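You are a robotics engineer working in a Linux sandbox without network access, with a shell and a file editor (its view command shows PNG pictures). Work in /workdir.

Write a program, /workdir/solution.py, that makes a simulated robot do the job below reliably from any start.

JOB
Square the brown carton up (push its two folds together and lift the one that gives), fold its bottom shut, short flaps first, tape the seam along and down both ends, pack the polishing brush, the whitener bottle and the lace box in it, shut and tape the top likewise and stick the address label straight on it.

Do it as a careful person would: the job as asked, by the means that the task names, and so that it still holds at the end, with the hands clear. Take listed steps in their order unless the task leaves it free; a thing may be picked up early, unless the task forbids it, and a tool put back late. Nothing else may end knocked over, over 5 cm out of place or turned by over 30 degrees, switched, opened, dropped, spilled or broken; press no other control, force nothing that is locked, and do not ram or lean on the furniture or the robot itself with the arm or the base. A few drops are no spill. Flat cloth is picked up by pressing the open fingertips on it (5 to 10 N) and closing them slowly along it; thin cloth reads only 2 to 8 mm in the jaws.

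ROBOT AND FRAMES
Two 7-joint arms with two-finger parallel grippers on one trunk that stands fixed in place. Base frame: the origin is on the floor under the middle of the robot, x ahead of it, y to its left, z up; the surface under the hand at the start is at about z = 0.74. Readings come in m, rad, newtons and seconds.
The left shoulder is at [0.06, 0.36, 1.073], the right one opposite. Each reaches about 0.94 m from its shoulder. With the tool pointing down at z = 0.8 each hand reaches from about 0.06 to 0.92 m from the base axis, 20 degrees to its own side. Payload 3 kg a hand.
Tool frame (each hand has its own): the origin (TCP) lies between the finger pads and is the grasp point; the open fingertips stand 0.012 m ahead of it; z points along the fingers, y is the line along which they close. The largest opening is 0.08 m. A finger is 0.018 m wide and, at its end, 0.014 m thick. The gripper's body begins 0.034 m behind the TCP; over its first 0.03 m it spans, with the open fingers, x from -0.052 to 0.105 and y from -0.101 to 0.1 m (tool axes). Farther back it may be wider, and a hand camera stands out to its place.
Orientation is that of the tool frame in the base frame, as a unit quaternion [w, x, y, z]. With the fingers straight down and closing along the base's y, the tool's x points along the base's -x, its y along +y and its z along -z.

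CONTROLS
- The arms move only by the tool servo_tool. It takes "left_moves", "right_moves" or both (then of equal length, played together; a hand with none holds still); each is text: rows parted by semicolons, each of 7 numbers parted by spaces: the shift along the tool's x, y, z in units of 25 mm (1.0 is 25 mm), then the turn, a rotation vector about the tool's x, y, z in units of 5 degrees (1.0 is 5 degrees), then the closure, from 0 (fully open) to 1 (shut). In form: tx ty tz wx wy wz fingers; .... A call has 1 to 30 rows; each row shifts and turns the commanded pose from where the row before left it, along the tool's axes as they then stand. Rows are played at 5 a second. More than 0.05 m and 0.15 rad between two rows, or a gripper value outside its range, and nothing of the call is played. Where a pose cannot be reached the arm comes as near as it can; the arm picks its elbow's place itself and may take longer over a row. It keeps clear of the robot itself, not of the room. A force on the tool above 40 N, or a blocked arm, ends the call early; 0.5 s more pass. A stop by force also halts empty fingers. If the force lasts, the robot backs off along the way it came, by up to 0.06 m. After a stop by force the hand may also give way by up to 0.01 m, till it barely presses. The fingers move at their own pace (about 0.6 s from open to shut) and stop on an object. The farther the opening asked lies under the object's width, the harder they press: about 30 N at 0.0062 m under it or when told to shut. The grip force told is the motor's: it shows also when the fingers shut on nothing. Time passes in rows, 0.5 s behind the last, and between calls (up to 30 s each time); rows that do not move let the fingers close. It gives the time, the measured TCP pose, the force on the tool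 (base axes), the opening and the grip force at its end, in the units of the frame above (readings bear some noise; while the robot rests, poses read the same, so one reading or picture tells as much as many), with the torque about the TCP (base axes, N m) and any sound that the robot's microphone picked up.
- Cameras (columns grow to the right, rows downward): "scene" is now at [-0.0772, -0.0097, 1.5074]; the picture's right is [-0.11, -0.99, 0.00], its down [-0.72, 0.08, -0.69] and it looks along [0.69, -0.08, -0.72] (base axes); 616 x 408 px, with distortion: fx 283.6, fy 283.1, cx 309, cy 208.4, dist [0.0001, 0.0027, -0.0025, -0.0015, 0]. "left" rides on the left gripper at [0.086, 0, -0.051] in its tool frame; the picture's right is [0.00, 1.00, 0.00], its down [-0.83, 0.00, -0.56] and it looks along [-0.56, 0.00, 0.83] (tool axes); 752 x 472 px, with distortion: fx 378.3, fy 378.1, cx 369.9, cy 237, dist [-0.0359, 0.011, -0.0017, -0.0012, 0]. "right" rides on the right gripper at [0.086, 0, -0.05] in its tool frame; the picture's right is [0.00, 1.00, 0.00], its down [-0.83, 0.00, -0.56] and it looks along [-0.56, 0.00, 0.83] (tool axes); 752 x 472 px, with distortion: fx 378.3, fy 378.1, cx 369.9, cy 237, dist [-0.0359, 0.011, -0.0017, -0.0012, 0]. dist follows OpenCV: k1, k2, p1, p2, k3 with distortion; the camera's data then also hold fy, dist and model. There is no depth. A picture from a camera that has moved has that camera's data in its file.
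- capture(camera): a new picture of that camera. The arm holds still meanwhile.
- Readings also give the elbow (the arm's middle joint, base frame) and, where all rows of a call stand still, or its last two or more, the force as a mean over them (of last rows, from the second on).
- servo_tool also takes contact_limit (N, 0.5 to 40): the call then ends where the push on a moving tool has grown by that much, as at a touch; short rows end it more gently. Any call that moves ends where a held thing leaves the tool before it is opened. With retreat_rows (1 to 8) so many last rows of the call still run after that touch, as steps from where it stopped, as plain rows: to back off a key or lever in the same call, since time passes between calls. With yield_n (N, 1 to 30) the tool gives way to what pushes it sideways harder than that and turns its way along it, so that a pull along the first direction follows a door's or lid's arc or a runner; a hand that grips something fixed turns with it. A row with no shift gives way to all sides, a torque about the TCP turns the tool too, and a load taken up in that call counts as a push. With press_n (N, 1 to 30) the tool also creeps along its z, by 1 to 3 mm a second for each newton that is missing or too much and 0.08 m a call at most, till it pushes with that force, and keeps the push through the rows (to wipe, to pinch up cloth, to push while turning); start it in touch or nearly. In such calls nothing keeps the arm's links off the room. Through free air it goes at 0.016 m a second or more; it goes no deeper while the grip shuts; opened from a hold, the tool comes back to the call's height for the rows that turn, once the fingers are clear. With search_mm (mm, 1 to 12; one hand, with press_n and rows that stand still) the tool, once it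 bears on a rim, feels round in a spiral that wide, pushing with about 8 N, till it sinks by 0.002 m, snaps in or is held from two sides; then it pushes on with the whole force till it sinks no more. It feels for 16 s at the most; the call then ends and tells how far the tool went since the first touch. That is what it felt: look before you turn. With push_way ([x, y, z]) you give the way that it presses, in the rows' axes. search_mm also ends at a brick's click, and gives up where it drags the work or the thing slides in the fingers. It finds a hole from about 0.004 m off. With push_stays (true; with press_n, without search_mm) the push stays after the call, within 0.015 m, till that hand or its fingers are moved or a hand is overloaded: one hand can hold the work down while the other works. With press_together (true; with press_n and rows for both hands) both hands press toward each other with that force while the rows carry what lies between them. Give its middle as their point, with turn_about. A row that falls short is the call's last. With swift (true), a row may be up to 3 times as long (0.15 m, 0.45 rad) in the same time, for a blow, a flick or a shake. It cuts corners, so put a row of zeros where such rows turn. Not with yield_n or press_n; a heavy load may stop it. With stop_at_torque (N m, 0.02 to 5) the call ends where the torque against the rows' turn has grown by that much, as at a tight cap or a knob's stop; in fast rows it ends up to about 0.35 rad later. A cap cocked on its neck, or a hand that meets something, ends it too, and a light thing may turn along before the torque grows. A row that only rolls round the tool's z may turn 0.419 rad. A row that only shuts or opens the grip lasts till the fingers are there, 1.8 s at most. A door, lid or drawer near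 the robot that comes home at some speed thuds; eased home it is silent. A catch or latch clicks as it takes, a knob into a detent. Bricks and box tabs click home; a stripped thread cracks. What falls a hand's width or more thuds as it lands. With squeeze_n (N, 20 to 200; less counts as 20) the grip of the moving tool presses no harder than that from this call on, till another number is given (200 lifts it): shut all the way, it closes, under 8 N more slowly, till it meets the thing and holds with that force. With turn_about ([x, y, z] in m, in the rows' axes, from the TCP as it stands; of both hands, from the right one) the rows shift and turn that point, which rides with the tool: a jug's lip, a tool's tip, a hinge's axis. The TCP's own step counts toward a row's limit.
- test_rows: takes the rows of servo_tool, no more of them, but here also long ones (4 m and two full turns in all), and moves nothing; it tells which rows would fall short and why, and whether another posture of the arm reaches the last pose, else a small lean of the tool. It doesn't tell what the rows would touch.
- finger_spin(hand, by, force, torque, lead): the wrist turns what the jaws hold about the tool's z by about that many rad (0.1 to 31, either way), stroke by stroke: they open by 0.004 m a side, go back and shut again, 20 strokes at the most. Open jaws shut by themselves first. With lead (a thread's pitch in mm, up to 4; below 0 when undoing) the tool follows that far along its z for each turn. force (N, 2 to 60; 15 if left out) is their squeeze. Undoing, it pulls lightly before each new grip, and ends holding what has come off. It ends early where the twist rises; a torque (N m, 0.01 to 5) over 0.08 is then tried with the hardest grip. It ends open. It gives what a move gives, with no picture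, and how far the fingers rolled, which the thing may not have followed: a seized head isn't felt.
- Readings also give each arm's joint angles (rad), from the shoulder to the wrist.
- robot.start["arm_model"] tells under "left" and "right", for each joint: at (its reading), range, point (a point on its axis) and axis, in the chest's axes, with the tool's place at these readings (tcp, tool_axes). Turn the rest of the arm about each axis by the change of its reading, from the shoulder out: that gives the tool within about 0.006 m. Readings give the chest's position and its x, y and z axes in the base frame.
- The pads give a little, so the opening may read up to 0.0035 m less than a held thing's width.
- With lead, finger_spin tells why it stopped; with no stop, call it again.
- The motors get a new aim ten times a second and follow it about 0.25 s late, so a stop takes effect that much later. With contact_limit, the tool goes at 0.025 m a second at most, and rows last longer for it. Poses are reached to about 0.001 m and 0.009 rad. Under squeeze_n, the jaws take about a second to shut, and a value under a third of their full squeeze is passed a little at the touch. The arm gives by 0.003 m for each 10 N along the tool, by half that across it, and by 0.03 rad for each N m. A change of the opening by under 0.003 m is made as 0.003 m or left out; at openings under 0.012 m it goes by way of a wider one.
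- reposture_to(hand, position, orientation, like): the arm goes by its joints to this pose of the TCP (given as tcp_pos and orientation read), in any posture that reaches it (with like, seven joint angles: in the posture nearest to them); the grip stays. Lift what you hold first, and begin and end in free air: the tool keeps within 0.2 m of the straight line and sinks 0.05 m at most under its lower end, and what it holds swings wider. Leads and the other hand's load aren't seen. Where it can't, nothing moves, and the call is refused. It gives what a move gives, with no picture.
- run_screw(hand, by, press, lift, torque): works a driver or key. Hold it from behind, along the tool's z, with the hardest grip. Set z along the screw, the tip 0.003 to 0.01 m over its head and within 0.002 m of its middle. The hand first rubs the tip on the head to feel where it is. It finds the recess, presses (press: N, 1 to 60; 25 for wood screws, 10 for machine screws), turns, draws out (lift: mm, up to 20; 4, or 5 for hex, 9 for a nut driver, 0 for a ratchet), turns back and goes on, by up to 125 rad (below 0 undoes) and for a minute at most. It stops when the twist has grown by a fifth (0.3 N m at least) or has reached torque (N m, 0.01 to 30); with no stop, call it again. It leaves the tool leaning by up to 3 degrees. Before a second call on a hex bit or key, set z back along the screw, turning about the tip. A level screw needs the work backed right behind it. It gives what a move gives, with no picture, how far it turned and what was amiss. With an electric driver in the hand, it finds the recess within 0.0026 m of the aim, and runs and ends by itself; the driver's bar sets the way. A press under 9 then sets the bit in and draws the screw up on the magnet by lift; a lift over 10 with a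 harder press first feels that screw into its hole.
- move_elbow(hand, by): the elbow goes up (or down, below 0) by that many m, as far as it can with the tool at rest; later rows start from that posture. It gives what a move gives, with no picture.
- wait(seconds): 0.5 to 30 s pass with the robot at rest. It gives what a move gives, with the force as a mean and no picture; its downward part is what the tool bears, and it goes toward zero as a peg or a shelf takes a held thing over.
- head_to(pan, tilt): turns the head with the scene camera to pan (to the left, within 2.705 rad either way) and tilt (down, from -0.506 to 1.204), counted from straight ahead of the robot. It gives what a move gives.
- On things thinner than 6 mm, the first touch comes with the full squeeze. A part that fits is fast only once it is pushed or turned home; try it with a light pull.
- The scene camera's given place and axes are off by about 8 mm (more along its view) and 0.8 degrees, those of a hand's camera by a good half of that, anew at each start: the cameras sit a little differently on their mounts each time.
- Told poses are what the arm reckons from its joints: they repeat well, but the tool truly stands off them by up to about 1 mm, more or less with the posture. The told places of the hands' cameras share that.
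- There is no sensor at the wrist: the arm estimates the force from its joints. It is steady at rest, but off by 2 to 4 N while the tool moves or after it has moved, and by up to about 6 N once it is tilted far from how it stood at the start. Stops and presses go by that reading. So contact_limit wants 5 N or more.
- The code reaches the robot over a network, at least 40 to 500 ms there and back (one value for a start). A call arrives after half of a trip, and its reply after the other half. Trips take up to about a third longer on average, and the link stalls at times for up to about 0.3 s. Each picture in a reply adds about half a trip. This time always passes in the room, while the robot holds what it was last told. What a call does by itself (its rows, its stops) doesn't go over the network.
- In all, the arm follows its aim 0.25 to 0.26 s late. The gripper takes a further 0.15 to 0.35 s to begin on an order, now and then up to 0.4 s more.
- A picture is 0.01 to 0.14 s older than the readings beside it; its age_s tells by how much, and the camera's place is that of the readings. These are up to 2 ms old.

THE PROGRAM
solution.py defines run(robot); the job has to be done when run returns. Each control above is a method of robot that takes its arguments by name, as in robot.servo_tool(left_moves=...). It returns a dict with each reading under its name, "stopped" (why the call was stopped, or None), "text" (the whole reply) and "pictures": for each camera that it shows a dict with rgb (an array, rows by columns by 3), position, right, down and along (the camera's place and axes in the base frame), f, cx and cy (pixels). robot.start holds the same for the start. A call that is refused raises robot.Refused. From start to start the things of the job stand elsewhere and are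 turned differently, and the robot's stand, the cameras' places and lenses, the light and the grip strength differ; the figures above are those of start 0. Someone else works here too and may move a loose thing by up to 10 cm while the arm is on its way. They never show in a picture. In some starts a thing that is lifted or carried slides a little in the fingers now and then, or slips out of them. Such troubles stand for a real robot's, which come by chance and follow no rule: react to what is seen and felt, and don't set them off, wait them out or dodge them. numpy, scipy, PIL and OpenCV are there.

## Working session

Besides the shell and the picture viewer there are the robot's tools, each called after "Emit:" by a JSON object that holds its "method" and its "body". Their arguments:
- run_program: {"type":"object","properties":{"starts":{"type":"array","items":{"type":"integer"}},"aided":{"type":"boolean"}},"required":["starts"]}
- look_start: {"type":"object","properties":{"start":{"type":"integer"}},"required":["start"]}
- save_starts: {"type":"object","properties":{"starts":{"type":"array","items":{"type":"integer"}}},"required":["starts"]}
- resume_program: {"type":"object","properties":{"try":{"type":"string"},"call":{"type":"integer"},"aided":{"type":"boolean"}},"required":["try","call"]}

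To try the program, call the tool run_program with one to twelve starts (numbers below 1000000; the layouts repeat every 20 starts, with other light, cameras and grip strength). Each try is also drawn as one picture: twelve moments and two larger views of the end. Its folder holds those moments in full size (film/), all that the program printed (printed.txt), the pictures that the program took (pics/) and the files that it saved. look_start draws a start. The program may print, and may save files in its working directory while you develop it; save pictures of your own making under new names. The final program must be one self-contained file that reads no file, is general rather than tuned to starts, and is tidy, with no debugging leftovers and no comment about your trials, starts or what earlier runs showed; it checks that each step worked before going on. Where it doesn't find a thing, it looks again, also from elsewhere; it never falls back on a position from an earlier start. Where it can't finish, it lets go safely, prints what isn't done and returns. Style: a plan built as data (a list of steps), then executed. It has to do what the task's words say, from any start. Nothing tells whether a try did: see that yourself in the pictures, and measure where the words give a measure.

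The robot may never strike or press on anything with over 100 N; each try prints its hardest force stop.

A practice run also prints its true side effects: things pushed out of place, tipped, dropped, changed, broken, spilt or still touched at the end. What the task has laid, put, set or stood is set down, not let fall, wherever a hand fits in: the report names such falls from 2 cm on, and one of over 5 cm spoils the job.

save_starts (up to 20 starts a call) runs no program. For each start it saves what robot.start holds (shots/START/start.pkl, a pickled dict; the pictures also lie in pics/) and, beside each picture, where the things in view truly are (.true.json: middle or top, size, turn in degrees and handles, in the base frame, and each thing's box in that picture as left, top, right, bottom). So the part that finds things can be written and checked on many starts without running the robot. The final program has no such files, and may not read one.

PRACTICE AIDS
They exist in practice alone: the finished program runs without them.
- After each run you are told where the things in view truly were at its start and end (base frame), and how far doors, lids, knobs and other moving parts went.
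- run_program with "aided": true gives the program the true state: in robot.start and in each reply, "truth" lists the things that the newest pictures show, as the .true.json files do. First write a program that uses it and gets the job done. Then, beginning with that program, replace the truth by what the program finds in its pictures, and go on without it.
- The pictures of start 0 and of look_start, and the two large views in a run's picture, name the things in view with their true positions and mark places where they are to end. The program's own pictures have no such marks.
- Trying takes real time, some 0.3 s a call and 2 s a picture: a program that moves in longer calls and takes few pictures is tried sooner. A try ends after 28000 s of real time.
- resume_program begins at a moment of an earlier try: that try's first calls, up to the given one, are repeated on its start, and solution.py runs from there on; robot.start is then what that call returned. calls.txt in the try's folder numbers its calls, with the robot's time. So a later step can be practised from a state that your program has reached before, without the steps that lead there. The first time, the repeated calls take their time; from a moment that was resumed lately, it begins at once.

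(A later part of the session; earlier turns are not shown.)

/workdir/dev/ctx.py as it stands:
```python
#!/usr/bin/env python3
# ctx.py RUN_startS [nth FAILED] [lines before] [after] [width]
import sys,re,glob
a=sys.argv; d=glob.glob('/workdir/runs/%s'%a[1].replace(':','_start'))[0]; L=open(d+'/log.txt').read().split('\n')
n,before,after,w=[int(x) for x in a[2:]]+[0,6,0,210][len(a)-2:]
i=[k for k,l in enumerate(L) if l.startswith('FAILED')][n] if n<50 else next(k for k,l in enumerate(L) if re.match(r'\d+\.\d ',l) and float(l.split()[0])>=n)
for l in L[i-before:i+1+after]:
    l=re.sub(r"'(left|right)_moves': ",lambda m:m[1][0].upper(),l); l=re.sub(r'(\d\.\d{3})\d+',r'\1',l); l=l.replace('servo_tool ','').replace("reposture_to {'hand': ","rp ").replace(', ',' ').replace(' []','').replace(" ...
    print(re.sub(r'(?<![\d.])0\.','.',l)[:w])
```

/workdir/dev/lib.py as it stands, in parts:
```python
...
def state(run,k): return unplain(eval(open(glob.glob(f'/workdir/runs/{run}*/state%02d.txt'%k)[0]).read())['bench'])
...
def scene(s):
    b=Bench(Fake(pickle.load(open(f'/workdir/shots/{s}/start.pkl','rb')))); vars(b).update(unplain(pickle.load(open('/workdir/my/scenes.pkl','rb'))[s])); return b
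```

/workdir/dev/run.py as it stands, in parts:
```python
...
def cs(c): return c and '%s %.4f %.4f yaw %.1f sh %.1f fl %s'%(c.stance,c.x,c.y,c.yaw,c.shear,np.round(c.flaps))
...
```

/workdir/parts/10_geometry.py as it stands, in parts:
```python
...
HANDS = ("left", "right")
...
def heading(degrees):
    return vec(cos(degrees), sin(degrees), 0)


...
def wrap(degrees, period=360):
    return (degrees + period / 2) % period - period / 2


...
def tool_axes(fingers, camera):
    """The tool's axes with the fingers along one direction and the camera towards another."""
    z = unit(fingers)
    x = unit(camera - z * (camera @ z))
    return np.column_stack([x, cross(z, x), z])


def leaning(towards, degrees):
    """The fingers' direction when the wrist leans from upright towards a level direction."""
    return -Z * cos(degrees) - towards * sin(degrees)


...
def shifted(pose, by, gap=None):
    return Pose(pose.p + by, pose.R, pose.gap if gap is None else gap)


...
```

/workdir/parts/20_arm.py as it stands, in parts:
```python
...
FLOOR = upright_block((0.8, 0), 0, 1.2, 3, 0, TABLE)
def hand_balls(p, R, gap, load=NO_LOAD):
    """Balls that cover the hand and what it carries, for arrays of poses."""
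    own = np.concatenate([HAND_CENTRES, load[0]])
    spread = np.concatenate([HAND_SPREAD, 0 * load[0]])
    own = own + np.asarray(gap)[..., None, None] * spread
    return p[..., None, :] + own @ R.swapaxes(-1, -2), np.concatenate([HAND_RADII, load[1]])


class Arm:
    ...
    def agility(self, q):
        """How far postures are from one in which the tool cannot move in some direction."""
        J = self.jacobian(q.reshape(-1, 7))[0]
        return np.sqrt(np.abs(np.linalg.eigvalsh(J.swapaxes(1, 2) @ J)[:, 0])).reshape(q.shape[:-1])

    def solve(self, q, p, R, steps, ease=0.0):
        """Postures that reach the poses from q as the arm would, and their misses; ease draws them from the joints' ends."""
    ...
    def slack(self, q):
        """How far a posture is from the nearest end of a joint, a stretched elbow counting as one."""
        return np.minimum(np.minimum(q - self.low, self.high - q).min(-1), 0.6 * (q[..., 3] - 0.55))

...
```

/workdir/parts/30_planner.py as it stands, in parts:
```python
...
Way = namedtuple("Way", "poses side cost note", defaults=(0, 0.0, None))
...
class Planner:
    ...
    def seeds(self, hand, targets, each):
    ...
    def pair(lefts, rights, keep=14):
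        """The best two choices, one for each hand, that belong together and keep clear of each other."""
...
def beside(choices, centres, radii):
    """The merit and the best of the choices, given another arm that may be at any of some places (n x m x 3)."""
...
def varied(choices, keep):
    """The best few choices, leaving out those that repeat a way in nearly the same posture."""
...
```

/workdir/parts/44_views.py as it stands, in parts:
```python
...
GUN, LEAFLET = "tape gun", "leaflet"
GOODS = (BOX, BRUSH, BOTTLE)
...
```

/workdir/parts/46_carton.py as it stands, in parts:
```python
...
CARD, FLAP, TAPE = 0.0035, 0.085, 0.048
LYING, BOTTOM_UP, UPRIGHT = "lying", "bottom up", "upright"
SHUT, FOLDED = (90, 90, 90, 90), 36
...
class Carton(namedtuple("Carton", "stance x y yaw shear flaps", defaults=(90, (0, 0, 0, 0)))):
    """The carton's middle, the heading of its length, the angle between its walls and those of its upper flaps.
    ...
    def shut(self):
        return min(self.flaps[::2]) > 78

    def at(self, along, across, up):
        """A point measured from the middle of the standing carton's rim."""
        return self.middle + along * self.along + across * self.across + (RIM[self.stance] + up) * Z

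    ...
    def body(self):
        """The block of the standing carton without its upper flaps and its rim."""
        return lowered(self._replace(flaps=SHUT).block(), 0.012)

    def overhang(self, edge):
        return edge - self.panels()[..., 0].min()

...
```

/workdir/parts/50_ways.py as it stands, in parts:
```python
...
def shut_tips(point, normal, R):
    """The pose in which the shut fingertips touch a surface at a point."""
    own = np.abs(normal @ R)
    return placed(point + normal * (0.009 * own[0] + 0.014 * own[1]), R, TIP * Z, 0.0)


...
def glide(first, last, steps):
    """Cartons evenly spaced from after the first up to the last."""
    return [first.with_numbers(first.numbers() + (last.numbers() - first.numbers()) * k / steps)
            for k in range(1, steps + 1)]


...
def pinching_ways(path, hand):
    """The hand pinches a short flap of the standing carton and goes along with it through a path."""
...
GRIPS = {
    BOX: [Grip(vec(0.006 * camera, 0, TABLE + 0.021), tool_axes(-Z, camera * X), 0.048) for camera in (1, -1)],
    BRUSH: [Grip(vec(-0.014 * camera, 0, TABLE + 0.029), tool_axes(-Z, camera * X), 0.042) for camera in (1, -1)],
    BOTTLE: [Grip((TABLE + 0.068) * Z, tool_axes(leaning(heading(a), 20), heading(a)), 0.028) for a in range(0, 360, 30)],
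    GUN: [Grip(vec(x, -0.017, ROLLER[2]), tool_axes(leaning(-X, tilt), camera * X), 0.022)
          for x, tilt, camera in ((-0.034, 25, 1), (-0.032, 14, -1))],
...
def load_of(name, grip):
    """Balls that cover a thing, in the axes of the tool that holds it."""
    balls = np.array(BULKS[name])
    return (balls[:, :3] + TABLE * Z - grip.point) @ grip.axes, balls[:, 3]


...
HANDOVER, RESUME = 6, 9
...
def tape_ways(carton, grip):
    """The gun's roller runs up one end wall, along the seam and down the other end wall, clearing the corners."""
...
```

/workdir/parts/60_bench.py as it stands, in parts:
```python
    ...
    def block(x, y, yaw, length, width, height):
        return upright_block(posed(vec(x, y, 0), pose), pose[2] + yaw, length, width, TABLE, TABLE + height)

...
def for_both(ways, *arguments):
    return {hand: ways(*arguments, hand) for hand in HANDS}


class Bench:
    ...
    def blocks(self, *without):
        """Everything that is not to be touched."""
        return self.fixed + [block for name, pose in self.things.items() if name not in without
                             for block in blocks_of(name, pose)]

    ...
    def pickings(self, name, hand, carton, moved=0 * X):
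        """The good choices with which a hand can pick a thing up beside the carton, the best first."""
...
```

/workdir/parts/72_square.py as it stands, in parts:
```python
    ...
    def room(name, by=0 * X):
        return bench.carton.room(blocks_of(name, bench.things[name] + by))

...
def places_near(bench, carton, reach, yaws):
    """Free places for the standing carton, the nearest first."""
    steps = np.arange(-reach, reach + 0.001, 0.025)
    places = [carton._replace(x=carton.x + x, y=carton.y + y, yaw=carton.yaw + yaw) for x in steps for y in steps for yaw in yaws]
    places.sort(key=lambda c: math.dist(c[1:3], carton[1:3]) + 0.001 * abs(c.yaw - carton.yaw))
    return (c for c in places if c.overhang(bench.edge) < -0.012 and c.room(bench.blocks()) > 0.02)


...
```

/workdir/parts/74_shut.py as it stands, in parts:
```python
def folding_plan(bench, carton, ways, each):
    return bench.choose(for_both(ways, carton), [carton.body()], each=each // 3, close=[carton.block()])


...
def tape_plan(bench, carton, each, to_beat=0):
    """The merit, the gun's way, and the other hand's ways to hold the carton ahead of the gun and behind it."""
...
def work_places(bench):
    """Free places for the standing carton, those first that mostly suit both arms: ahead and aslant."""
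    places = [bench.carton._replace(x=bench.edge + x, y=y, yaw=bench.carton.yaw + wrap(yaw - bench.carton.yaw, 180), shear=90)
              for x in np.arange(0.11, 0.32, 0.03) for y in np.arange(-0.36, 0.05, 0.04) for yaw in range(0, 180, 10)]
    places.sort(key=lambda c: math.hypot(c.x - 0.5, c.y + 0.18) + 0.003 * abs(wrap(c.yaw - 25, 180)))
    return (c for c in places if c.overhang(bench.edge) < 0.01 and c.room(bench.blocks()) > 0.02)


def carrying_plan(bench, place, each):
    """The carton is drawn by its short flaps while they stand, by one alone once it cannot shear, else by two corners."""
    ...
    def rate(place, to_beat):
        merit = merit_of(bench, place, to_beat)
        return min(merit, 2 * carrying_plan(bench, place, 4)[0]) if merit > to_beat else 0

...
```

View /workdir/my/m.png

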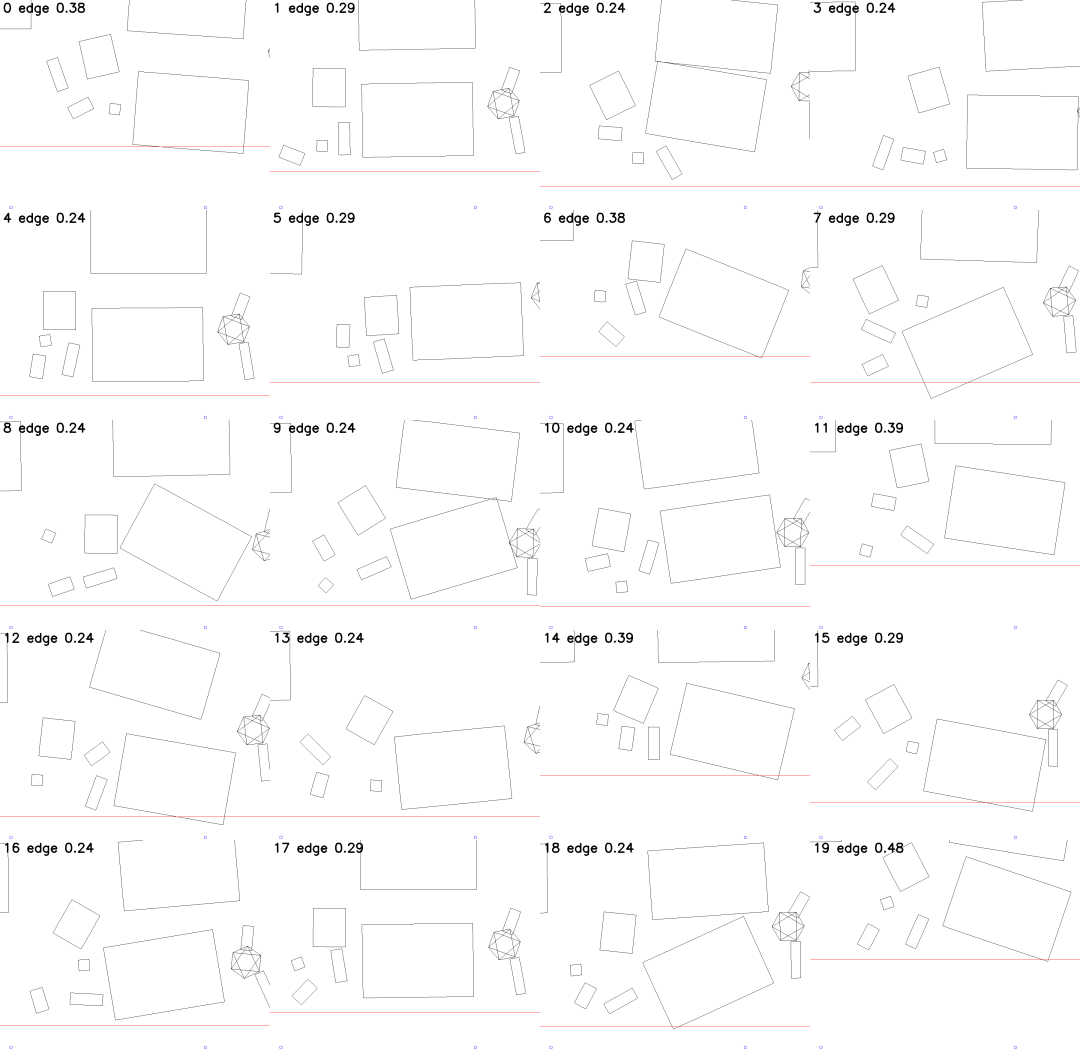

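```bash
cd /workdir && cat dev/lib.py | head -40; cat > dev/f37.py <<'E'
exec(open('/workdir/dev/lib.py').read())
b=scene(6); vars(b).update(state('072_start46',1)); b.carton=carton=Carton(BOTTOM_UP,0.5674,-0.2829,-102.8,23.5)
print(b.edge,carton.room(b.blocks()),carton.overhang(b.edge))
n=0
for square in places_near(b, carton._replace(shear=90), 0.1, (0, -15, 15, -30, 30)):
    sheared = square._replace(shear=135)
    path = [carton, *glide(carton, square, 5), *glide(square, sheared, 4), *glide(sheared, square, 4)]
    r,o=min(c.room(b.blocks()) for c in path[2:]),max(c.overhang(b.edge) for c in path)
    if r>0.012 and o<0.01:
        w=for_both(pinching_ways,path)
        rr={h:b.planner.rate(h,w[h],b.blocks(),[carton.body()],each=30) for h in HANDS}
        print(cs(square)[:40],round(r,3),round(o,3),{h:[(c.way.side,round(c.merit,2)) for c in varied(rr[h],3)] for h in HANDS},b.planner.pair(rr['left'],rr['right'])[0]); n+=1
        if n>14: break
E
python3 dev/f37.py
```

```text
import pickle,json,glob,sys,time
exec(''.join(open(f).read() for f in sorted(glob.glob('/workdir/parts/[0-8]*.py'))))
np.set_printoptions(precision=3,suppress=True,linewidth=220)
_r=open('/workdir/dev/run.py').read()
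exec(_r[_r.index('def cs('):_r.index('def save(')])
def truth(s):
    T={}
    for f in glob.glob(f'/workdir/shots/{s%20}/pics/*.true.json'):
        for t in json.load(open(f))['things']: T[t['name'].replace('red ','')]=t
    return T
def loadview(f,mounts=None):
    p,m,b=pickle.load(open(f,'rb')); p['rgb']=cv2.imdecode(p['rgb'],1)
    cam='scene' if p['rgb'].shape[1]<700 else ('left' if np.linalg.norm(b[0][8:8+40]-p['position'],axis=1).min()<0.03 else 'right')
    v=View(p,mounts[cam] if mounts else m,b); v.name=cam
    K=np.array([[p['f'],0,p['cx']],[0,p['fy'],p['cy']],[0,0,1]]); v.rgb=cv2.undistort(p['rgb'],K,np.array(p['dist']))
    return v
def state(run,k): return unplain(eval(open(glob.glob(f'/workdir/runs/{run}*/state%02d.txt'%k)[0]).read())['bench'])
def up(v,z): return cv2.resize(v.rgb,None,fx=z,fy=z,interpolation=cv2.INTER_CUBIC)
def px(q,z): return ((q+.5)*z-.5).round().astype(np.int32)
def draw(v,im,c,z,col=(0,255,0)):
    for q in v.project(edge_pieces(v,c)[0](c)): cv2.line(im,tuple(px(q[0],z)),tuple(px(q[-1],z)),col)
def sheet(ims,cols):
    h=max(i.shape[0] for i in ims); w=max(i.shape[1] for i in ims); W=np.zeros((h*((len(ims)+cols-1)//cols),w*cols,3),np.uint8)
    for k,i in enumerate(ims): W[h*(k//cols):h*(k//cols)+i.shape[0],w*(k%cols):w*(k%cols)+i.shape[1]]=i
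    cv2.imwrite('/workdir/my/m.png',W[...,::-1])
class Fake:
    def __init__(s,d): s.start=d
def scene(s):
    b=Bench(Fake(pickle.load(open(f'/workdir/shots/{s}/start.pkl','rb')))); vars(b).update(unplain(pickle.load(open('/workdir/my/scenes.pkl','rb'))[s])); return b
0.3880000000000002 0.08792005184644434 -0.13359337318998704
bottom up 0.5674 -0.2829 yaw -102.8 sh 9 0.073 -0.064 {'left': [], 'right': [(-1, np.float64(1.37)), (-1, np.float64(1.32)), (1, np.float64(1.32))]} 0
bottom up 0.5674 -0.2829 yaw -117.8 sh 9 0.099 -0.036 {'left': [], 'right': [(1, np.float64(1.36)), (-1, np.float64(1.33)), (1, np.float64(1.32))]} 0
bottom up 0.5674 -0.2829 yaw -87.8 sh 90 0.067 -0.086 {'left': [], 'right': [(-1, np.float64(1.4)), (1, np.float64(1.32)), (1, np.float64(1.28))]} 0
bottom up 0.5674 -0.2579 yaw -102.8 sh 9 0.048 -0.064 {'left': [], 'right': [(-1, np.float64(1.37)), (1, np.float64(1.34)), (1, np.float64(1.32))]} 0
bottom up 0.5424 -0.2829 yaw -102.8 sh 9 0.077 -0.039 {'left': [], 'right': [(-1, np.float64(1.32)), (1, np.float64(1.32)), (1, np.float64(1.31))]} 0
bottom up 0.5674 -0.3079 yaw -102.8 sh 9 0.097 -0.064 {'left': [], 'right': [(-1, np.float64(1.38)), (1, np.float64(1.32)), (-1, np.float64(1.31))]} 0
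bottom up 0.5924 -0.2829 yaw -102.8 sh 9 0.07 -0.089 {'left': [], 'right': [(-1, np.float64(1.4)), (1, np.float64(1.32)), (-1, np.float64(1.31))]} 0
bottom up 0.5674 -0.2829 yaw -72.8 sh 90 0.091 -0.059 {'left': [], 'right': [(-1, np.float64(1.41)), (1, np.float64(1.31)), (-1, np.float64(1.29))]} 0
bottom up 0.5674 -0.2829 yaw -132.8 sh 9 0.092 -0.01 {'left': [], 'right': [(1, np.float64(1.35)), (1, np.float64(1.31)), (1, np.float64(1.28))]} 0
bottom up 0.5424 -0.2579 yaw -102.8 sh 9 0.054 -0.039 {'left': [], 'right': [(1, np.float64(1.35)), (-1, np.float64(1.33)), (1, np.float64(1.32))]} 0
bottom up 0.5924 -0.2579 yaw -102.8 sh 9 0.046 -0.089 {'left': [], 'right': [(-1, np.float64(1.4)), (1, np.float64(1.34)), (1, np.float64(1.31))]} 0
bottom up 0.5424 -0.3079 yaw -102.8 sh 9 0.101 -0.039 {'left': [], 'right': [(-1, np.float64(1.32)), (1, np.float64(1.32)), (1, np.float64(1.29))]} 0
bottom up 0.5924 -0.3079 yaw -102.8 sh 9 0.095 -0.089 {'left': [], 'right': [(-1, np.float64(1.4)), (1, np.float64(1.3)), (1, np.float64(1.3))]} 0
bottom up 0.5674 -0.2579 yaw -117.8 sh 9 0.074 -0.036 {'left': [], 'right': [(1, np.float64(1.35)), (-1, np.float64(1.32)), (1, np.float64(1.31))]} 0
bottom up 0.5674 -0.2579 yaw -87.8 sh 90 0.049 -0.086 {'left': [], 'right': [(-1, np.float64(1.41)), (1, np.float64(1.32)), (-1, np.float64(1.3))]} 0
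```

```bash
cd /workdir && cat > dev/f37.py <<'E'
exec(open('/workdir/dev/lib.py').read())
b=scene(6); vars(b).update(state('072_start46',1)); b.carton=carton=Carton(BOTTOM_UP,0.5674,-0.2829,-102.8,23.5)
square=carton._replace(shear=90); sheared = square._replace(shear=135)
path = [carton, *glide(carton, square, 5), *glide(square, sheared, 4), *glide(sheared, square, 4)]
arm=b.planner.arms['left']
for w in pinching_ways(path,'left'):
    print(w.side,w.poses[0].p,w.poses[2].p,w.poses[11].p)
    for k in (0,2,7,11):
        P=w.poses[k]; q=b.planner.seeds('left',P.p[None],60); q,miss=arm.solve(q,np.tile(P.p,(60,1)),np.tile(P.R,(60,1,1)),20,ease=0.15)
        ok=miss<0.003; print('  ',k,ok.sum(),arm.slack(q)[ok].max(initial=-1).round(2),q[arm.slack(q).argmax() if not ok.any() else np.where(ok,arm.slack(q),-1).argmax()], miss.min().round(3))
print(arm.low,arm.high)
E
python3 dev/f37.py
```

```text
1 [ 0.532 -0.361  1.056] [ 0.532 -0.361  0.986] [ 0.508 -0.423  0.988]
   0 0 -1.0 [ 0.79   0.812  0.328  1.012 -0.253  1.306 -3.401] 0.073
   2 0 -1.0 [ 0.715  0.947  0.492  0.983 -0.424  1.285 -3.348] 0.061
   7 0 -1.0 [ 1.091  0.873 -0.083  1.008  0.071  1.208 -2.36 ] 0.068
   11 0 -1.0 [ 1.049  0.866  0.003  1.035 -0.002  1.136 -1.527] 0.092
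1 [ 0.532 -0.361  1.056] [ 0.532 -0.361  0.986] [ 0.508 -0.423  0.988]
   0 0 -1.0 [ 1.108  0.804 -0.198  0.989  0.156  1.319 -0.473] 0.073
   2 0 -1.0 [ 1.042  0.866 -0.078  1.024  0.066  1.189 -0.426] 0.06
   7 0 -1.0 [ 1.085  0.866 -0.071  1.02   0.06   1.19   0.786] 0.066
   11 0 -1.0 [ 1.188  0.903 -0.229  0.99   0.203  1.222  1.511] 0.093
-1 [ 0.603 -0.205  1.056] [ 0.603 -0.205  0.986] [ 0.627 -0.143  0.988]
   0 28 -0.05 [ 0.683  1.07   0.439  0.47  -0.383  1.637 -3.648] 0.001
   2 21 0.16 [ 0.401  1.129  0.981  0.817 -0.853  1.497 -3.472] 0.0
   7 36 0.19 [ 0.756  0.923 -0.013  0.867  0.011  1.353 -2.62 ] 0.0
   11 49 0.35 [ 0.725  0.773  0.002  1.128 -0.001  1.241 -1.853] 0.0
-1 [ 0.603 -0.205  1.056] [ 0.603 -0.205  0.986] [ 0.627 -0.143  0.988]
   0 58 -0.04 [ 0.803  1.044  0.006  0.477 -0.005  1.619 -0.578] 0.001
   2 54 0.19 [ 0.803  0.929  0.003  0.863 -0.002  1.35  -0.579] 0.0
   7 46 0.19 [ 0.73   0.923  0.039  0.866 -0.031  1.353  0.536] 0.0
   11 44 0.35 [ 0.734  0.773 -0.013  1.127  0.01   1.241  1.284] 0.0
[-2.862 -1.728 -2.862  0.105 -2.862 -0.576 -3.648] [2.862 1.728 2.862 3.037 2.862 3.124 2.077]
```

```bash
cd /workdir && cat > dev/f37.py <<'E'
exec(open('/workdir/dev/lib.py').read())
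b=scene(19); vars(b).update(state('072_start39',2)); b.carton=carton=Carton(BOTTOM_UP,0.6241,-0.2008,-100.2,91.5)
print(b.edge,{n:p.round(2) for n,p in b.things.items()})
for n,c in enumerate(work_places(b)):
    if n%4==0: print('%.2f %.2f %4.0f'%(c.x,c.y,wrap(c.yaw,180)),'tape %.2f'%tape_plan(b,c,20)[0],'short %.2f'%folding_plan(b,c,short_flap_ways,20)[0],'long %.2f'%folding_plan(b,c,long_flap_ways,20)[0],'carry %.2f'%carrying_plan(b,c,8)[0])
    if n>120: break
print(len(list(work_places(b))))
E
python3 dev/f37.py
```

```text
0.48400000000000026 {'lace box': array([  0.57,   0.18, -28.21]), 'polishing brush': array([  0.59,  -0.  , -23.61]), 'whitener bottle': array([ 0.69,  0.11, -5.42]), 'address label': array([ 0.81,  0.03, 27.59]), 'tape gun': array([ 0.74, -0.68, -5.69])}
0.62 -0.20   20 tape 0.00 short 0.00 long 1.22 carry 0.00
0.65 -0.16   20 tape 0.00 short 0.00 long 1.22 carry 0.00
0.62 -0.16   10 tape 0.00 short 0.00 long 1.26 carry 0.00
0.62 -0.28   30 tape 0.00 short 0.00 long 1.19 carry 0.00
0.62 -0.24   40 tape 0.00 short 0.00 long 1.18 carry 0.00
0.68 -0.20   30 tape 0.00 short 0.00 long 1.15 carry 0.00
0.65 -0.16   10 tape 0.00 short 0.00 long 1.24 carry 0.00
0.62 -0.32   30 tape 0.00 short 0.00 long 1.19 carry 0.00
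0.68 -0.24   30 tape 0.00 short 0.00 long 1.14 carry 0.00
0.62 -0.24   50 tape 0.00 short 0.00 long 1.09 carry 0.00
0.68 -0.28   30 tape 0.00 short 0.00 long 1.13 carry 0.00
0.71 -0.20   30 tape 0.00 short 0.00 long 1.10 carry 0.00
0.65 -0.16    0 tape 0.00 short 0.00 long 1.17 carry 0.00
0.62 -0.20  -10 tape 0.00 short 0.00 long 1.25 carry 0.00
0.62 -0.36   30 tape 0.00 short 0.00 long 1.16 carry 0.00
0.71 -0.24   30 tape 0.00 short 0.00 long 1.09 carry 0.00
0.65 -0.24   50 tape 0.00 short 0.00 long 1.12 carry 0.00
0.68 -0.32   30 tape 0.00 short 0.00 long 1.12 carry 0.00
0.65 -0.36   30 tape 0.00 short 0.00 long 1.14 carry 0.00
0.68 -0.28   40 tape 0.00 short 0.00 long 1.09 carry 0.00
0.71 -0.20   40 tape 0.00 short 0.00 long 1.02 carry 0.00
0.68 -0.16   50 tape 0.00 short 0.00 long 1.05 carry 0.00
0.62 -0.20  -20 tape 0.00 short 0.16 long 1.23 carry 0.00
0.62 -0.32   50 tape 0.00 short 0.00 long 1.14 carry 0.00
0.62 -0.28  -10 tape 0.00 short 0.00 long 1.19 carry 0.00
0.68 -0.24   50 tape 0.00 short 0.00 long 0.97 carry 0.00
0.71 -0.32   30 tape 0.00 short 0.00 long 1.08 carry 0.00
0.62 -0.24  -20 tape 0.00 short 0.72 long 1.17 carry 0.00
0.71 -0.28   10 tape 0.00 short 0.00 long 1.13 carry 0.00
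0.65 -0.32    0 tape 0.00 short 0.00 long 1.13 carry 0.00
0.65 -0.28   60 tape 0.00 short 0.00 long 1.11 carry 0.00
402
```

```bash
cd /workdir && cat > dev/f37.py <<'E'
exec(open('/workdir/dev/lib.py').read())
b=scene(19); vars(b).update(state('072_start39',2)); b.carton=carton=Carton(BOTTOM_UP,0.6241,-0.2008,-100.2,91.5)
print([(round(c.merit,2),GRIPS[GUN].index(c.way.note) if 0 else c.way.note.point[0]) for c in b.pickings(GUN,'right',carton)][:6])
for x,y in ((0.57,-0.2),(0.57,-0.3),(0.6,-0.2),(0.6,-0.3),(0.63,-0.2)):
  print(x,y)
  for yaw in range(0,180,15):
    c=carton._replace(x=x,y=y,yaw=yaw,shear=90); shut=c._replace(flaps=SHUT); blocks=b.blocks(GUN)
    if c.overhang(b.edge)>0.05: continue
    guns=[(gi,ch.way.side,ch.way.cost,round(ch.merit,2)) for gi,grip in enumerate(GRIPS[GUN]) for ch in b.planner.rate("right", tape_ways(shut, grip), blocks, [shut.block()], load_of(GUN, grip), 20)[:1]]
    holds={(way,w.__name__[:4]):round(max([ch.merit for ch in b.planner.rate('left',w(shut,way),blocks,[shut.block()],each=4)],default=0),1) for way in (1,-1) for w in (holding_ways,steadying_ways)}
    print('   ',yaw,'over %.2f'%c.overhang(b.edge),[tuple(map(float,g)) for g in guns],[float(v) for v in holds.values()],'tape %.2f'%tape_plan(b,c,20)[0],'short %.2f'%folding_plan(b,c,short_flap_ways,20)[0])
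E
python3 dev/f37.py
```

```text
[(np.float64(1.19), np.float64(-0.032)), (np.float64(1.16), np.float64(-0.032)), (np.float64(1.15), np.float64(-0.032)), (np.float64(1.13), np.float64(-0.034)), (np.float64(0.98), np.float64(-0.032)), (np.float64(0.7), np.float64(-0.032))]
0.57 -0.2
    0 over 0.04 [] [0.0, 1.2, 1.3, 1.2] tape 0.00 short 0.00
    75 over 0.03 [(1.0, 1.0, 0.1, 0.69)] [1.3, 1.2, 0.0, 1.3] tape 0.00 short 1.25
    90 over 0.00 [] [1.3, 1.2, 0.0, 1.2] tape 0.00 short 1.23
    105 over 0.03 [] [1.3, 1.2, 0.0, 1.3] tape 0.00 short 1.29
0.57 -0.3
    0 over 0.04 [] [0.0, 1.2, 1.2, 1.1] tape 0.00 short 0.00
    75 over 0.03 [] [1.2, 1.1, 0.0, 1.2] tape 0.00 short 1.15
    90 over 0.00 [] [1.3, 1.1, 0.0, 1.2] tape 0.00 short 1.23
    105 over 0.03 [] [1.3, 0.9, 0.0, 1.2] tape 0.00 short 1.24
0.6 -0.2
    0 over 0.01 [] [0.0, 1.2, 1.3, 1.2] tape 0.00 short 0.00
    15 over 0.03 [(1.0, -1.0, 0.1, 0.45)] [0.0, 1.2, 1.3, 1.2] tape 0.45 short 0.00
    30 over 0.03 [] [0.0, 1.2, 1.2, 1.2] tape 0.00 short 0.00
    45 over 0.03 [] [1.1, 1.2, 1.1, 1.2] tape 0.00 short 0.00
    60 over 0.02 [(1.0, 1.0, 0.1, 0.72)] [1.2, 1.2, 0.0, 1.2] tape 0.00 short 1.14
    75 over 0.00 [(1.0, 1.0, 0.1, 0.74)] [1.3, 1.2, 0.0, 1.2] tape 0.00 short 1.25
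    90 over -0.03 [] [1.3, 1.2, 0.0, 1.3] tape 0.00 short 1.16
    105 over 0.00 [] [1.3, 1.2, 0.0, 1.2] tape 0.00 short 1.27
    120 over 0.02 [] [1.3, 1.2, 0.0, 1.3] tape 0.00 short 1.24
    135 over 0.03 [] [1.3, 1.2, 0.0, 1.3] tape 0.00 short 1.22
    150 over 0.03 [] [1.3, 1.2, 0.0, 1.2] tape 0.00 short 1.08
    165 over 0.03 [] [1.3, 1.2, 0.0, 1.3] tape 0.00 short 0.74
0.6 -0.3
    0 over 0.01 [] [0.0, 1.2, 1.2, 1.1] tape 0.00 short 0.00
    15 over 0.03 [(1.0, -1.0, 0.1, 0.27)] [0.0, 1.1, 1.1, 1.1] tape 0.06 short 0.00
    30 over 0.03 [] [0.0, 1.1, 0.7, 1.1] tape 0.00 short 0.00
    45 over 0.03 [(1.0, 1.0, 0.1, 0.5)] [0.0, 1.1, 0.0, 1.1] tape 0.00 short 0.00
    60 over 0.02 [(1.0, 1.0, 0.1, 0.9)] [1.1, 1.1, 0.0, 1.2] tape 0.00 short 0.00
    75 over 0.00 [] [1.2, 1.1, 0.0, 1.2] tape 0.00 short 0.76
    90 over -0.03 [] [1.3, 1.1, 0.0, 1.2] tape 0.00 short 1.20
    105 over 0.00 [] [1.3, 1.1, 0.0, 1.2] tape 0.00 short 1.22
    120 over 0.02 [] [1.3, 1.1, 0.0, 1.2] tape 0.00 short 1.11
    135 over 0.03 [] [1.3, 1.1, 0.0, 1.2] tape 0.00 short 1.10
    150 over 0.03 [] [1.3, 1.1, 0.0, 1.2] tape 0.00 short 1.10
    165 over 0.03 [] [1.2, 1.1, 0.0, 1.2] tape 0.00 short 0.88
0.63 -0.2
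    0 over -0.02 [] [0.0, 1.2, 1.3, 1.2] tape 0.00 short 0.00
    15 over -0.00 [] [0.0, 1.2, 1.2, 1.2] tape 0.00 short 0.00
    30 over 0.00 [] [0.0, 1.2, 1.2, 1.2] tape 0.00 short 0.00
    45 over 0.00 [] [1.1, 1.2, 1.1, 1.2] tape 0.00 short 0.00
    60 over -0.01 [(1.0, 1.0, 0.1, 0.4)] [1.2, 1.2, 0.0, 1.2] tape 0.00 short 0.97
    75 over -0.03 [(1.0, 1.0, 0.1, 0.75)] [1.3, 1.2, 0.0, 1.2] tape 0.00 short 1.22
    90 over -0.06 [] [1.3, 1.1, 0.0, 1.2] tape 0.00 short 1.22
    105 over -0.03 [] [1.3, 1.1, 0.0, 1.2] tape 0.00 short 1.26
    120 over -0.01 [(1.0, 1.0, 0.0, 0.01)] [1.3, 1.1, 0.0, 1.3] tape 0.00 short 1.21
    135 over 0.00 [(0.0, 1.0, 0.0, 0.23)] [1.3, 1.1, 0.0, 1.2] tape 0.19 short 1.11
    150 over 0.00 [] [1.3, 1.1, 0.0, 1.2] tape 0.00 short 0.92
    165 over -0.00 [] [1.3, 1.1, 0.0, 1.2] tape 0.00 short 0.30
```

```bash
cd /workdir && cat > dev/f37.py <<'E'
exec(open('/workdir/dev/lib.py').read())
b=scene(19); vars(b).update(state('072_start39',2)); b.carton=carton=Carton(BOTTOM_UP,0.6241,-0.2008,-100.2,91.5)
for n in GOODS: del b.things[n]
st=sys.argv[1]
carton=carton._replace(stance=BOTTOM_UP if st=='b' else UPRIGHT)
for x in (0.57,0.59,0.61,0.63):
  for y in (-0.06,-0.12,-0.18,-0.24,-0.3):
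    row=[]
    for yaw in (0,10,20,30,40,60,75,120,135,150):
        c=carton._replace(x=x,y=y,yaw=yaw,shear=90)
        row.append('%d:%.1f(%2.0f)'%(yaw,tape_plan(b,c,20)[0],100*c.overhang(b.edge)))
    print(x,y,' '.join(r if ':0.0' not in r else '.' for r in row),flush=True)
E
export OMP_NUM_THREADS=1 OPENBLAS_NUM_THREADS=1; (python3 dev/f37.py b > my/a.txt &  python3 dev/f37.py u > my/b.txt; wait); cat my/a.txt; echo; cat my/b.txt
```

```text
0.57 -0.06 . . . . . . . . 135:0.4( 6) .
0.57 -0.12 . . 20:0.1( 6) . . . . . . 150:0.1( 6)
0.57 -0.18 . . 20:0.1( 6) 30:0.1( 6) . . . . . .
0.57 -0.24 . . 20:0.2( 6) . . . 75:0.2( 3) . . .
0.57 -0.3 . 10:0.1( 5) . . . . . . . .
0.59 -0.06 . . . . . . . . 135:0.1( 4) .
0.59 -0.12 . . 20:0.2( 4) . . . . . . .
0.59 -0.18 . . 20:0.4( 4) . . . . . 135:0.1( 4) .
0.59 -0.24 . 10:0.2( 3) 20:0.5( 4) . . . . . . .
0.59 -0.3 . . . . . . . . . .
0.61 -0.06 . . . . . . . . 135:0.4( 2) .
0.61 -0.12 . . . . . . . . 135:0.1( 2) .
0.61 -0.18 . . . . . . . . 135:0.3( 2) .
0.61 -0.24 . 10:0.4( 1) . . . . . . . .
0.61 -0.3 . 10:0.4( 1) . . . . . . . .
0.63 -0.06 . . . . . . . . 135:0.2( 0) .
0.63 -0.12 . . . . . . . . . .
0.63 -0.18 . . . . . . . . . .
0.63 -0.24 . . . . . . . . . .
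0.63 -0.3 0:0.2(-2) . . . . . . . . .

0.57 -0.06 . . . . . . . . 135:0.5( 6) .
0.57 -0.12 . . 20:0.4( 6) 30:0.2( 6) . . . 120:0.1( 5) . .
0.57 -0.18 . . 20:0.5( 6) 30:0.5( 6) . . . . . .
0.57 -0.24 . 10:0.2( 5) 20:0.6( 6) 30:0.5( 6) . . . . . .
0.57 -0.3 . 10:0.6( 5) . . . . . . . .
0.59 -0.06 . . . . . . . . . .
0.59 -0.12 . . 20:0.5( 4) . . . . 120:0.4( 3) 135:0.4( 4) .
0.59 -0.18 . . . . . . 75:0.2( 1) . . .
0.59 -0.24 . 10:0.4( 3) 20:0.5( 4) . . . . . . .
0.59 -0.3 . 10:0.6( 3) . . . . . . . .
0.61 -0.06 . . . . . . . 120:0.4( 1) . .
0.61 -0.12 . . . . . . . . . .
0.61 -0.18 . 10:0.3( 1) . . . . . . . .
0.61 -0.24 . 10:0.5( 1) . . . . . . . .
0.61 -0.3 . 10:0.5( 1) . . . . . . . .
0.63 -0.06 . . . . . . . . 135:0.5( 0) .
0.63 -0.12 . . . . . . . . . .
0.63 -0.18 . 10:0.4(-1) . . . . . . . .
0.63 -0.24 . 10:0.3(-1) . . . . . . . .
0.63 -0.3 0:0.4(-2) . . . . . . . . .
```

```bash
cd /workdir && cat > dev/f37.py <<'E'
exec(open('/workdir/dev/lib.py').read())
b=scene(19); vars(b).update(state('072_start39',2)); b.carton=carton=Carton(BOTTOM_UP,0.6241,-0.2008,-100.2,91.5)
for n in GOODS: del b.things[n]
arm=b.planner.arms['right']
for x,y,yaw in ((0.62,-0.2,0),(0.62,-0.2,20),(0.62,-0.2,40),(0.62,-0.2,-20),(0.62,-0.15,135),(0.62,-0.15,110),(0.62,-0.2,75)):
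    shut=carton._replace(x=x,y=y,yaw=yaw,shear=90,flaps=SHUT); print(x,y,yaw)
    res=[]
    for gi,grip in enumerate(GRIPS[GUN]):
      for w in tape_ways(shut,grip):
        p=np.array([P.p for P in w.poses]); R=np.array([P.R for P in w.poses]); n=200
        q=b.planner.seeds('right',p[9:10],n); q,miss=arm.solve(q,np.tile(p[9],(n,1)),np.tile(R[9],(n,1,1)),14,ease=0.15)
        q=q[miss<0.003]; n=len(q)
        if not n: continue
        tr=[q]; M=np.zeros(n)
        for k in (*range(8,-1,-1),*range(1,len(p))):
            q,miss=arm.solve(q,np.tile(p[k],(n,1)),np.tile(R[k],(n,1,1)),3); tr.append(q); M=np.maximum(M,miss)
        tr=np.stack(tr[9:],1); sl=np.minimum(arm.slack(tr),4*arm.agility(tr)); sc=sl.min(1)-10*np.maximum(M-0.003,0); i=sc.argmax(); k=sl[i].argmin()
        hb=hand_balls(p,R,np.zeros(len(p)),load_of(GUN,grip))
        room=arm.room(tr[i],hb,[FLOOR,*b.blocks(GUN),shut.block()])
        res.append((sc[i],'grip %d way %d last %s: score %.2f at %d slack %.2f agil %.2f room %.3f@%d'%(gi,w.side,w.cost,sc[i],k,arm.slack(tr[i,k]),4*arm.agility(tr[i,k]),room.min(),room.argmin()),tr[i,k].round(2)))
    for r in sorted(res,key=lambda r:-r[0])[:2]: print('   ',*r[1:])
print(arm.low,arm.high)
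E
python3 dev/f37.py
```

```text
0.62 -0.2 0
    grip 1 way -1 last 0.1: score -0.52 at 12 slack 0.00 agil 0.39 room 0.010@0 [-0.53 -0.7   0.43  3.04  1.69  1.68 -0.43]
    grip 1 way -1 last 0: score -0.68 at 0 slack -0.00 agil 0.05 room 0.006@17 [-0.21  1.15  0.52  0.54  0.86  1.54  1.7 ]
0.62 -0.2 20
    grip 1 way -1 last 0.1: score -0.11 at 0 slack 0.08 agil 0.12 room -0.164@12 [ 2.78 -1.24 -1.94  0.73  0.24  1.58  1.52]
    grip 0 way -1 last 0.1: score -0.40 at 0 slack 0.00 agil 0.06 room -0.159@16 [ 2.86 -1.14 -2.22  0.59  0.32  1.65 -1.63]
0.62 -0.2 40
    grip 1 way 1 last 0.1: score -0.90 at 17 slack -0.27 agil 0.17 room -0.103@2 [-2.45 -1.43  1.78  0.1  -0.01  1.67 -2.32]
    grip 0 way -1 last 0.1: score -0.97 at 1 slack -0.27 agil 0.17 room -0.108@14 [ 0.08  1.48  0.84  0.1   0.24  2.1  -1.79]
0.62 -0.2 -20
    grip 1 way -1 last 0.1: score -0.15 at 16 slack 0.00 agil 0.38 room -0.084@11 [ 1.15 -0.52 -0.7   3.04  2.59  0.87 -1.13]
    grip 1 way -1 last 0: score -0.28 at 12 slack 0.00 agil 0.39 room -0.092@11 [ 1.15 -0.67 -0.68  3.04  2.63  0.73 -1.23]
0.62 -0.15 135
    grip 0 way 1 last 0.1: score 0.23 at 15 slack 0.23 agil 0.46 room 0.015@16 [ 2.5  -0.75 -1.61  2.63 -2.63  1.32  1.13]
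    grip 0 way 1 last 0: score 0.14 at 1 slack 0.14 agil 0.39 room 0.012@16 [ 1.94 -1.59 -1.6   1.88 -1.2   0.44 -0.25]
0.62 -0.15 110
    grip 0 way 1 last 0.1: score 0.32 at 0 slack 0.57 agil 0.32 room -0.019@0 [-1.51  1.16  1.68  2.18 -1.96  0.43  0.83]
    grip 0 way 1 last 0: score 0.22 at 0 slack 0.32 agil 0.22 room -0.035@16 [ 1.82 -0.61 -1.9   1.86 -2.29 -0.26  1.73]
0.62 -0.2 75
    grip 0 way 1 last 0.1: score 0.33 at 2 slack 0.33 agil 0.54 room -0.111@0 [-1.72  0.99  1.83  2.65 -2.33  1.08  1.75]
    grip 1 way 1 last 0.1: score 0.28 at 1 slack 0.28 agil 0.41 room -0.079@0 [ 1.02 -0.45 -1.01  2.66 -2.58  0.81 -0.77]
[-2.862 -1.728 -2.862  0.105 -2.862 -0.576 -3.648] [2.862 1.728 2.862 3.037 2.862 3.124 2.077]
```

```bash
cd /workdir && cat > dev/f37.py <<'E'
exec(open('/workdir/dev/lib.py').read())
b=scene(19); vars(b).update(state('072_start39',2)); b.carton=carton=Carton(BOTTOM_UP,0.6241,-0.2008,-100.2,91.5)
for n in GOODS: del b.things[n]
def steady2(carton, way):
    ways = []
    for along, across in itertools.product((-0.1,-0.04,0.03,0.09),(-0.072,0,0.072)):
        for azimuth, (lean, camera) in itertools.product(range(0, 360, 45), ((20, 0), (20, 90), (45, 180),(45,90),(65,180))):
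            R = tool_axes(leaning(heading(azimuth), lean), heading(azimuth + camera))
            pose = shut_tips(carton.at(way * along, way * across, CARD), Z, R)
            ways.append(Way([shifted(pose, up * Z) for up in (0.05, 0.015, 0)], note=(along,across,azimuth,lean,camera)))
    return ways
for x,y,yaw in ((0.6,-0.2,60),(0.6,-0.2,75),(0.6,-0.3,60),(0.6,-0.3,75),(0.6,-0.1,75),(0.6,-0.15,95),(0.62,-0.15,110),(0.62,-0.15,135),(0.62,-0.25,135)):
    shut=carton._replace(x=x,y=y,yaw=yaw,shear=90,flaps=SHUT); print(x,y,yaw); blocks=b.blocks(GUN)
    guns=[ch for grip in GRIPS[GUN] for ch in b.planner.rate("right", tape_ways(shut, grip), blocks, [shut.block()], load_of(GUN, grip), 100)]
    for gun in varied(sorted(guns,key=lambda c:-c.merit),3):
        way,(centres,radii)=gun.way.side,gun.balls; out=[]
        for phase,ways in ((slice(HANDOVER + 1), holding_ways), (slice(RESUME, None), steadying_ways),(slice(RESUME, None), steady2)):
            ch=b.planner.rate("left", ways(shut, way), blocks, [shut.block()], each=8)
            m,c=beside(ch,centres[phase],radii); out.append('%.2f %s'%(m,c and c.way.note))
        print('   gun %.2f way %d'%(gun.merit,way),gun.postures[0].round(1),out)
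E
python3 dev/f37.py
```

```text
0.6 -0.2 60
   gun 0.85 way 1 [ 0.1 -0.7 -0.   2.8 -1.9  0.7 -1. ] ['1.23 None', '0.00 None', '0.00 None']
   gun 0.66 way 1 [ 0.  -0.7 -0.1  2.8 -2.1  0.5 -0.7] ['1.23 None', '0.00 None', '0.00 None']
   gun 0.60 way 1 [-0.6 -0.8  0.5  2.7 -2.3  0.2 -0.3] ['1.23 None', '0.00 None', '0.00 None']
0.6 -0.2 75
   gun 0.78 way 1 [ 0.1 -0.5 -0.1  2.6 -2.5  0.4 -0.7] ['1.30 None', '0.00 None', '0.00 None']
   gun 0.52 way 1 [-0.5 -0.5  0.4  2.5 -2.7  0.2 -0.2] ['1.30 None', '0.00 None', '0.00 None']
0.6 -0.3 60
   gun 0.97 way 1 [-0.7 -0.6  0.4  2.6 -2.5  0.2 -0.3] ['1.12 None', '0.00 None', '0.00 None']
   gun 0.61 way 1 [-0.  -0.6 -0.2  2.7 -2.3  0.5 -0.9] ['1.13 None', '0.23 None', '0.00 None']
   gun 0.56 way 1 [-0.1 -0.6 -0.3  2.7 -2.6  0.4 -0.5] ['1.12 None', '0.00 None', '0.00 None']
0.6 -0.3 75
0.6 -0.1 75
   gun 1.03 way 1 [ 0.2 -0.5 -0.   2.6 -2.1  0.5 -0.9] ['1.34 None', '0.00 None', '0.00 None']
   gun 0.84 way 1 [ 0.1 -0.5 -0.   2.6 -2.4  0.4 -0.5] ['1.34 None', '0.00 None', '0.00 None']
   gun 0.59 way 1 [-0.5 -0.6  0.5  2.6 -2.6  0.3 -0.1] ['1.33 None', '0.00 None', '0.00 None']
0.6 -0.15 95
0.62 -0.15 110
0.62 -0.15 135
   gun 0.64 way 1 [-1.2  1.4  1.7  1.9 -1.3  0.5 -0.2] ['1.30 None', '0.59 None', '1.22 (0.09, -0.072, 45, 65, 180)']
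   gun 0.48 way 1 [-1.2  1.5  1.7  1.8 -1.1  0.6 -0.2] ['1.30 None', '0.59 None', '1.25 (0.09, -0.072, 45, 65, 180)']
   gun 0.09 way 1 [ 2.  -1.6 -1.4  1.8 -1.2  0.6 -0.2] ['1.30 None', '0.59 None', '1.24 (0.09, -0.072, 45, 65, 180)']
0.62 -0.25 135
```

```bash
cd /workdir && grep -l "held thing left" runs/*/log.txt; python3 dev/ctx.py 072:40 2 3 3 260; python3 dev/ctx.py 072:40 3 3 2 260; grep -n FAILED runs/072_start22/log.txt | cut -c1-200; python3 dev/ctx.py 072:22 0 5 2 260
```

```text
runs/067_start29/log.txt
runs/072_start22/log.txt
runs/072_start40/log.txt
347.4 {R12 'contact_limit': 10} l p[.419 .399 1.199] F[1.3 1.1 1.1] g.0/28 r p[.654 -.660 .769] F[2.6 -.7 1.3] g58.3/0
349.9 {R7 'squeeze_n': 200} l p[.419 .399 1.199] F[1.3 1.1 1.1] g.0/27 r p[.654 -.660 .769] F[1.8 .5 1.3] g22.0/35
352.4 {R8} l p[.419 .4 1.199] F[1.9 1.3 1.0] g.0/27 r p[.654 -.660 .879] F[1.9 .1 .8] g.0/26 ['stopped in row 8 (right hand): the held thing left the tool; the commanded pose is now the measured one']
FAILED 3 tape_seam t=352 Trouble('stopped in row 8 (right hand): the held thing left the tool; the commanded pose is now the measured one') ['tape_seam:1952' 'take:1583' 'shift:451' 'move:448' 'follow:425']
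352.4 capture 'scene'} [.488 -.122 .876] -148.0/90 BBF=50
#= 3 tape_seam t=352 real 18 cpu 1 bottom up .531 -.196 yaw -148.9 sh 88.2 fl [48. 92. 52. 93.] | [.488 -.122 .876] -148.0/90 BBF=50
354.9 {L30 R30} l p[.419 .400 1.199] F[1.3 .8 .3] g.0/27 r p[.661 -.665 .810] F[-.6 .9 6.4] g.0/27 ['stopped in row 9 (right hand): the force on the tool passed its limit at 59 N (the readings are from after the stop); the commanded pose is now the measured on
571.0 {L12 'contact_limit': 10} l p[.526 .106 .760] F[1.9 .3 .1] g71.6/0 r p[.419 -.400 1.200] F[1.2 -.1 .3] g50.0/0
574.6 {L7 'squeeze_n': 20} l p[.526 .106 .760] F[1.5 2.0 .3] g47.2/17 r p[.419 -.400 1.2] F[1.2 -.2 .3] g50.0/0
576.2 {L8} l p[.526 .107 .834] F[1.9 -.1 -.1] g37.4/0 r p[.42 -.400 1.2] F[.9 .2 .1] g50.0/0 ['stopped in row 6 (left hand): the held thing left the tool; the commanded pose is now the measured one']
FAILED 5 pack t=576 Trouble('stopped in row 6 (left hand): the held thing left the tool; the commanded pose is now the measured one') ['pack:2066' 'take:1583' 'shift:451' 'move:448' 'follow:425']
576.2 capture 'scene'} [.482 -.127 .792] 32.0/90 FBF=90 RBF=90
#= 5 pack t=576 real 23 cpu 1 upright .531 -.198 yaw -147.7 sh 90.0 fl [1. 3. 1. .] | [.482 -.127 .792] 32.0/90 FBF=90 RBF=90
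234:FAILED 3 tape_seam t=524 Trouble('stopped (right hand): the held thing left the tool; the commanded pose is now the measured one') ['tape_seam:1970', 'put_back:1591', 'take_up:1492', 'take_up:597'
515.0 {L3} l p[.524 -.156 .993] F[.0 .3 -2.3] g.0/25 r p[.327 -.409 1.151] F[-2.4 .0 -3.7] g22.0/36
517.2 rp 'right'} l p[.524 -.156 .993] F[.0 .2 -1.6] g.0/25 r p[.310 -.383 1.125] F[-1.9 -.4 -2.6] g22.0/36
520.9 rp 'right'} l p[.524 -.156 .993] F[.4 -.4 -1.9] g.0/25 r p[.503 -.476 1.095] F[-3.2 .1 -2.1] g22.0/36
OTHER POSTURE [ .04  .28 -.46  2.37  1.23  .29  1.62] [.236 -.129 -.613 2.492 .852 .401 .808]
523.8 rp 'right'} l p[.525 -.155 .992] F[.7 .2 -1.6] g.0/24 r p[.552 -.547 1.008] F[.0 -.3 -.5] g.0/28 ['heard: thud' 'stopped (right hand): the held thing left the tool; the commanded pose is now the measured one']
FAILED 3 tape_seam t=524 Trouble('stopped (right hand): the held thing left the tool; the commanded pose is now the measured one') ['tape_seam:1970' 'put_back:1591' 'take_up:1492' 'take_up:597' '<genexpr>:597']
523.8 capture 'scene'} [.431 -.148 .876] -128.0/90 LBF=95 FBF=90 BBF=90 LW=89 RBF=94
#= 3 tape_seam t=524 real 214 cpu 3 bottom up .492 -.200 yaw -128.4 sh 90.0 fl [90 90 90 90] | [.431 -.148 .876] -128.0/90 LBF=95 FBF=90 BBF=90 LW=89 RBF=94
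```

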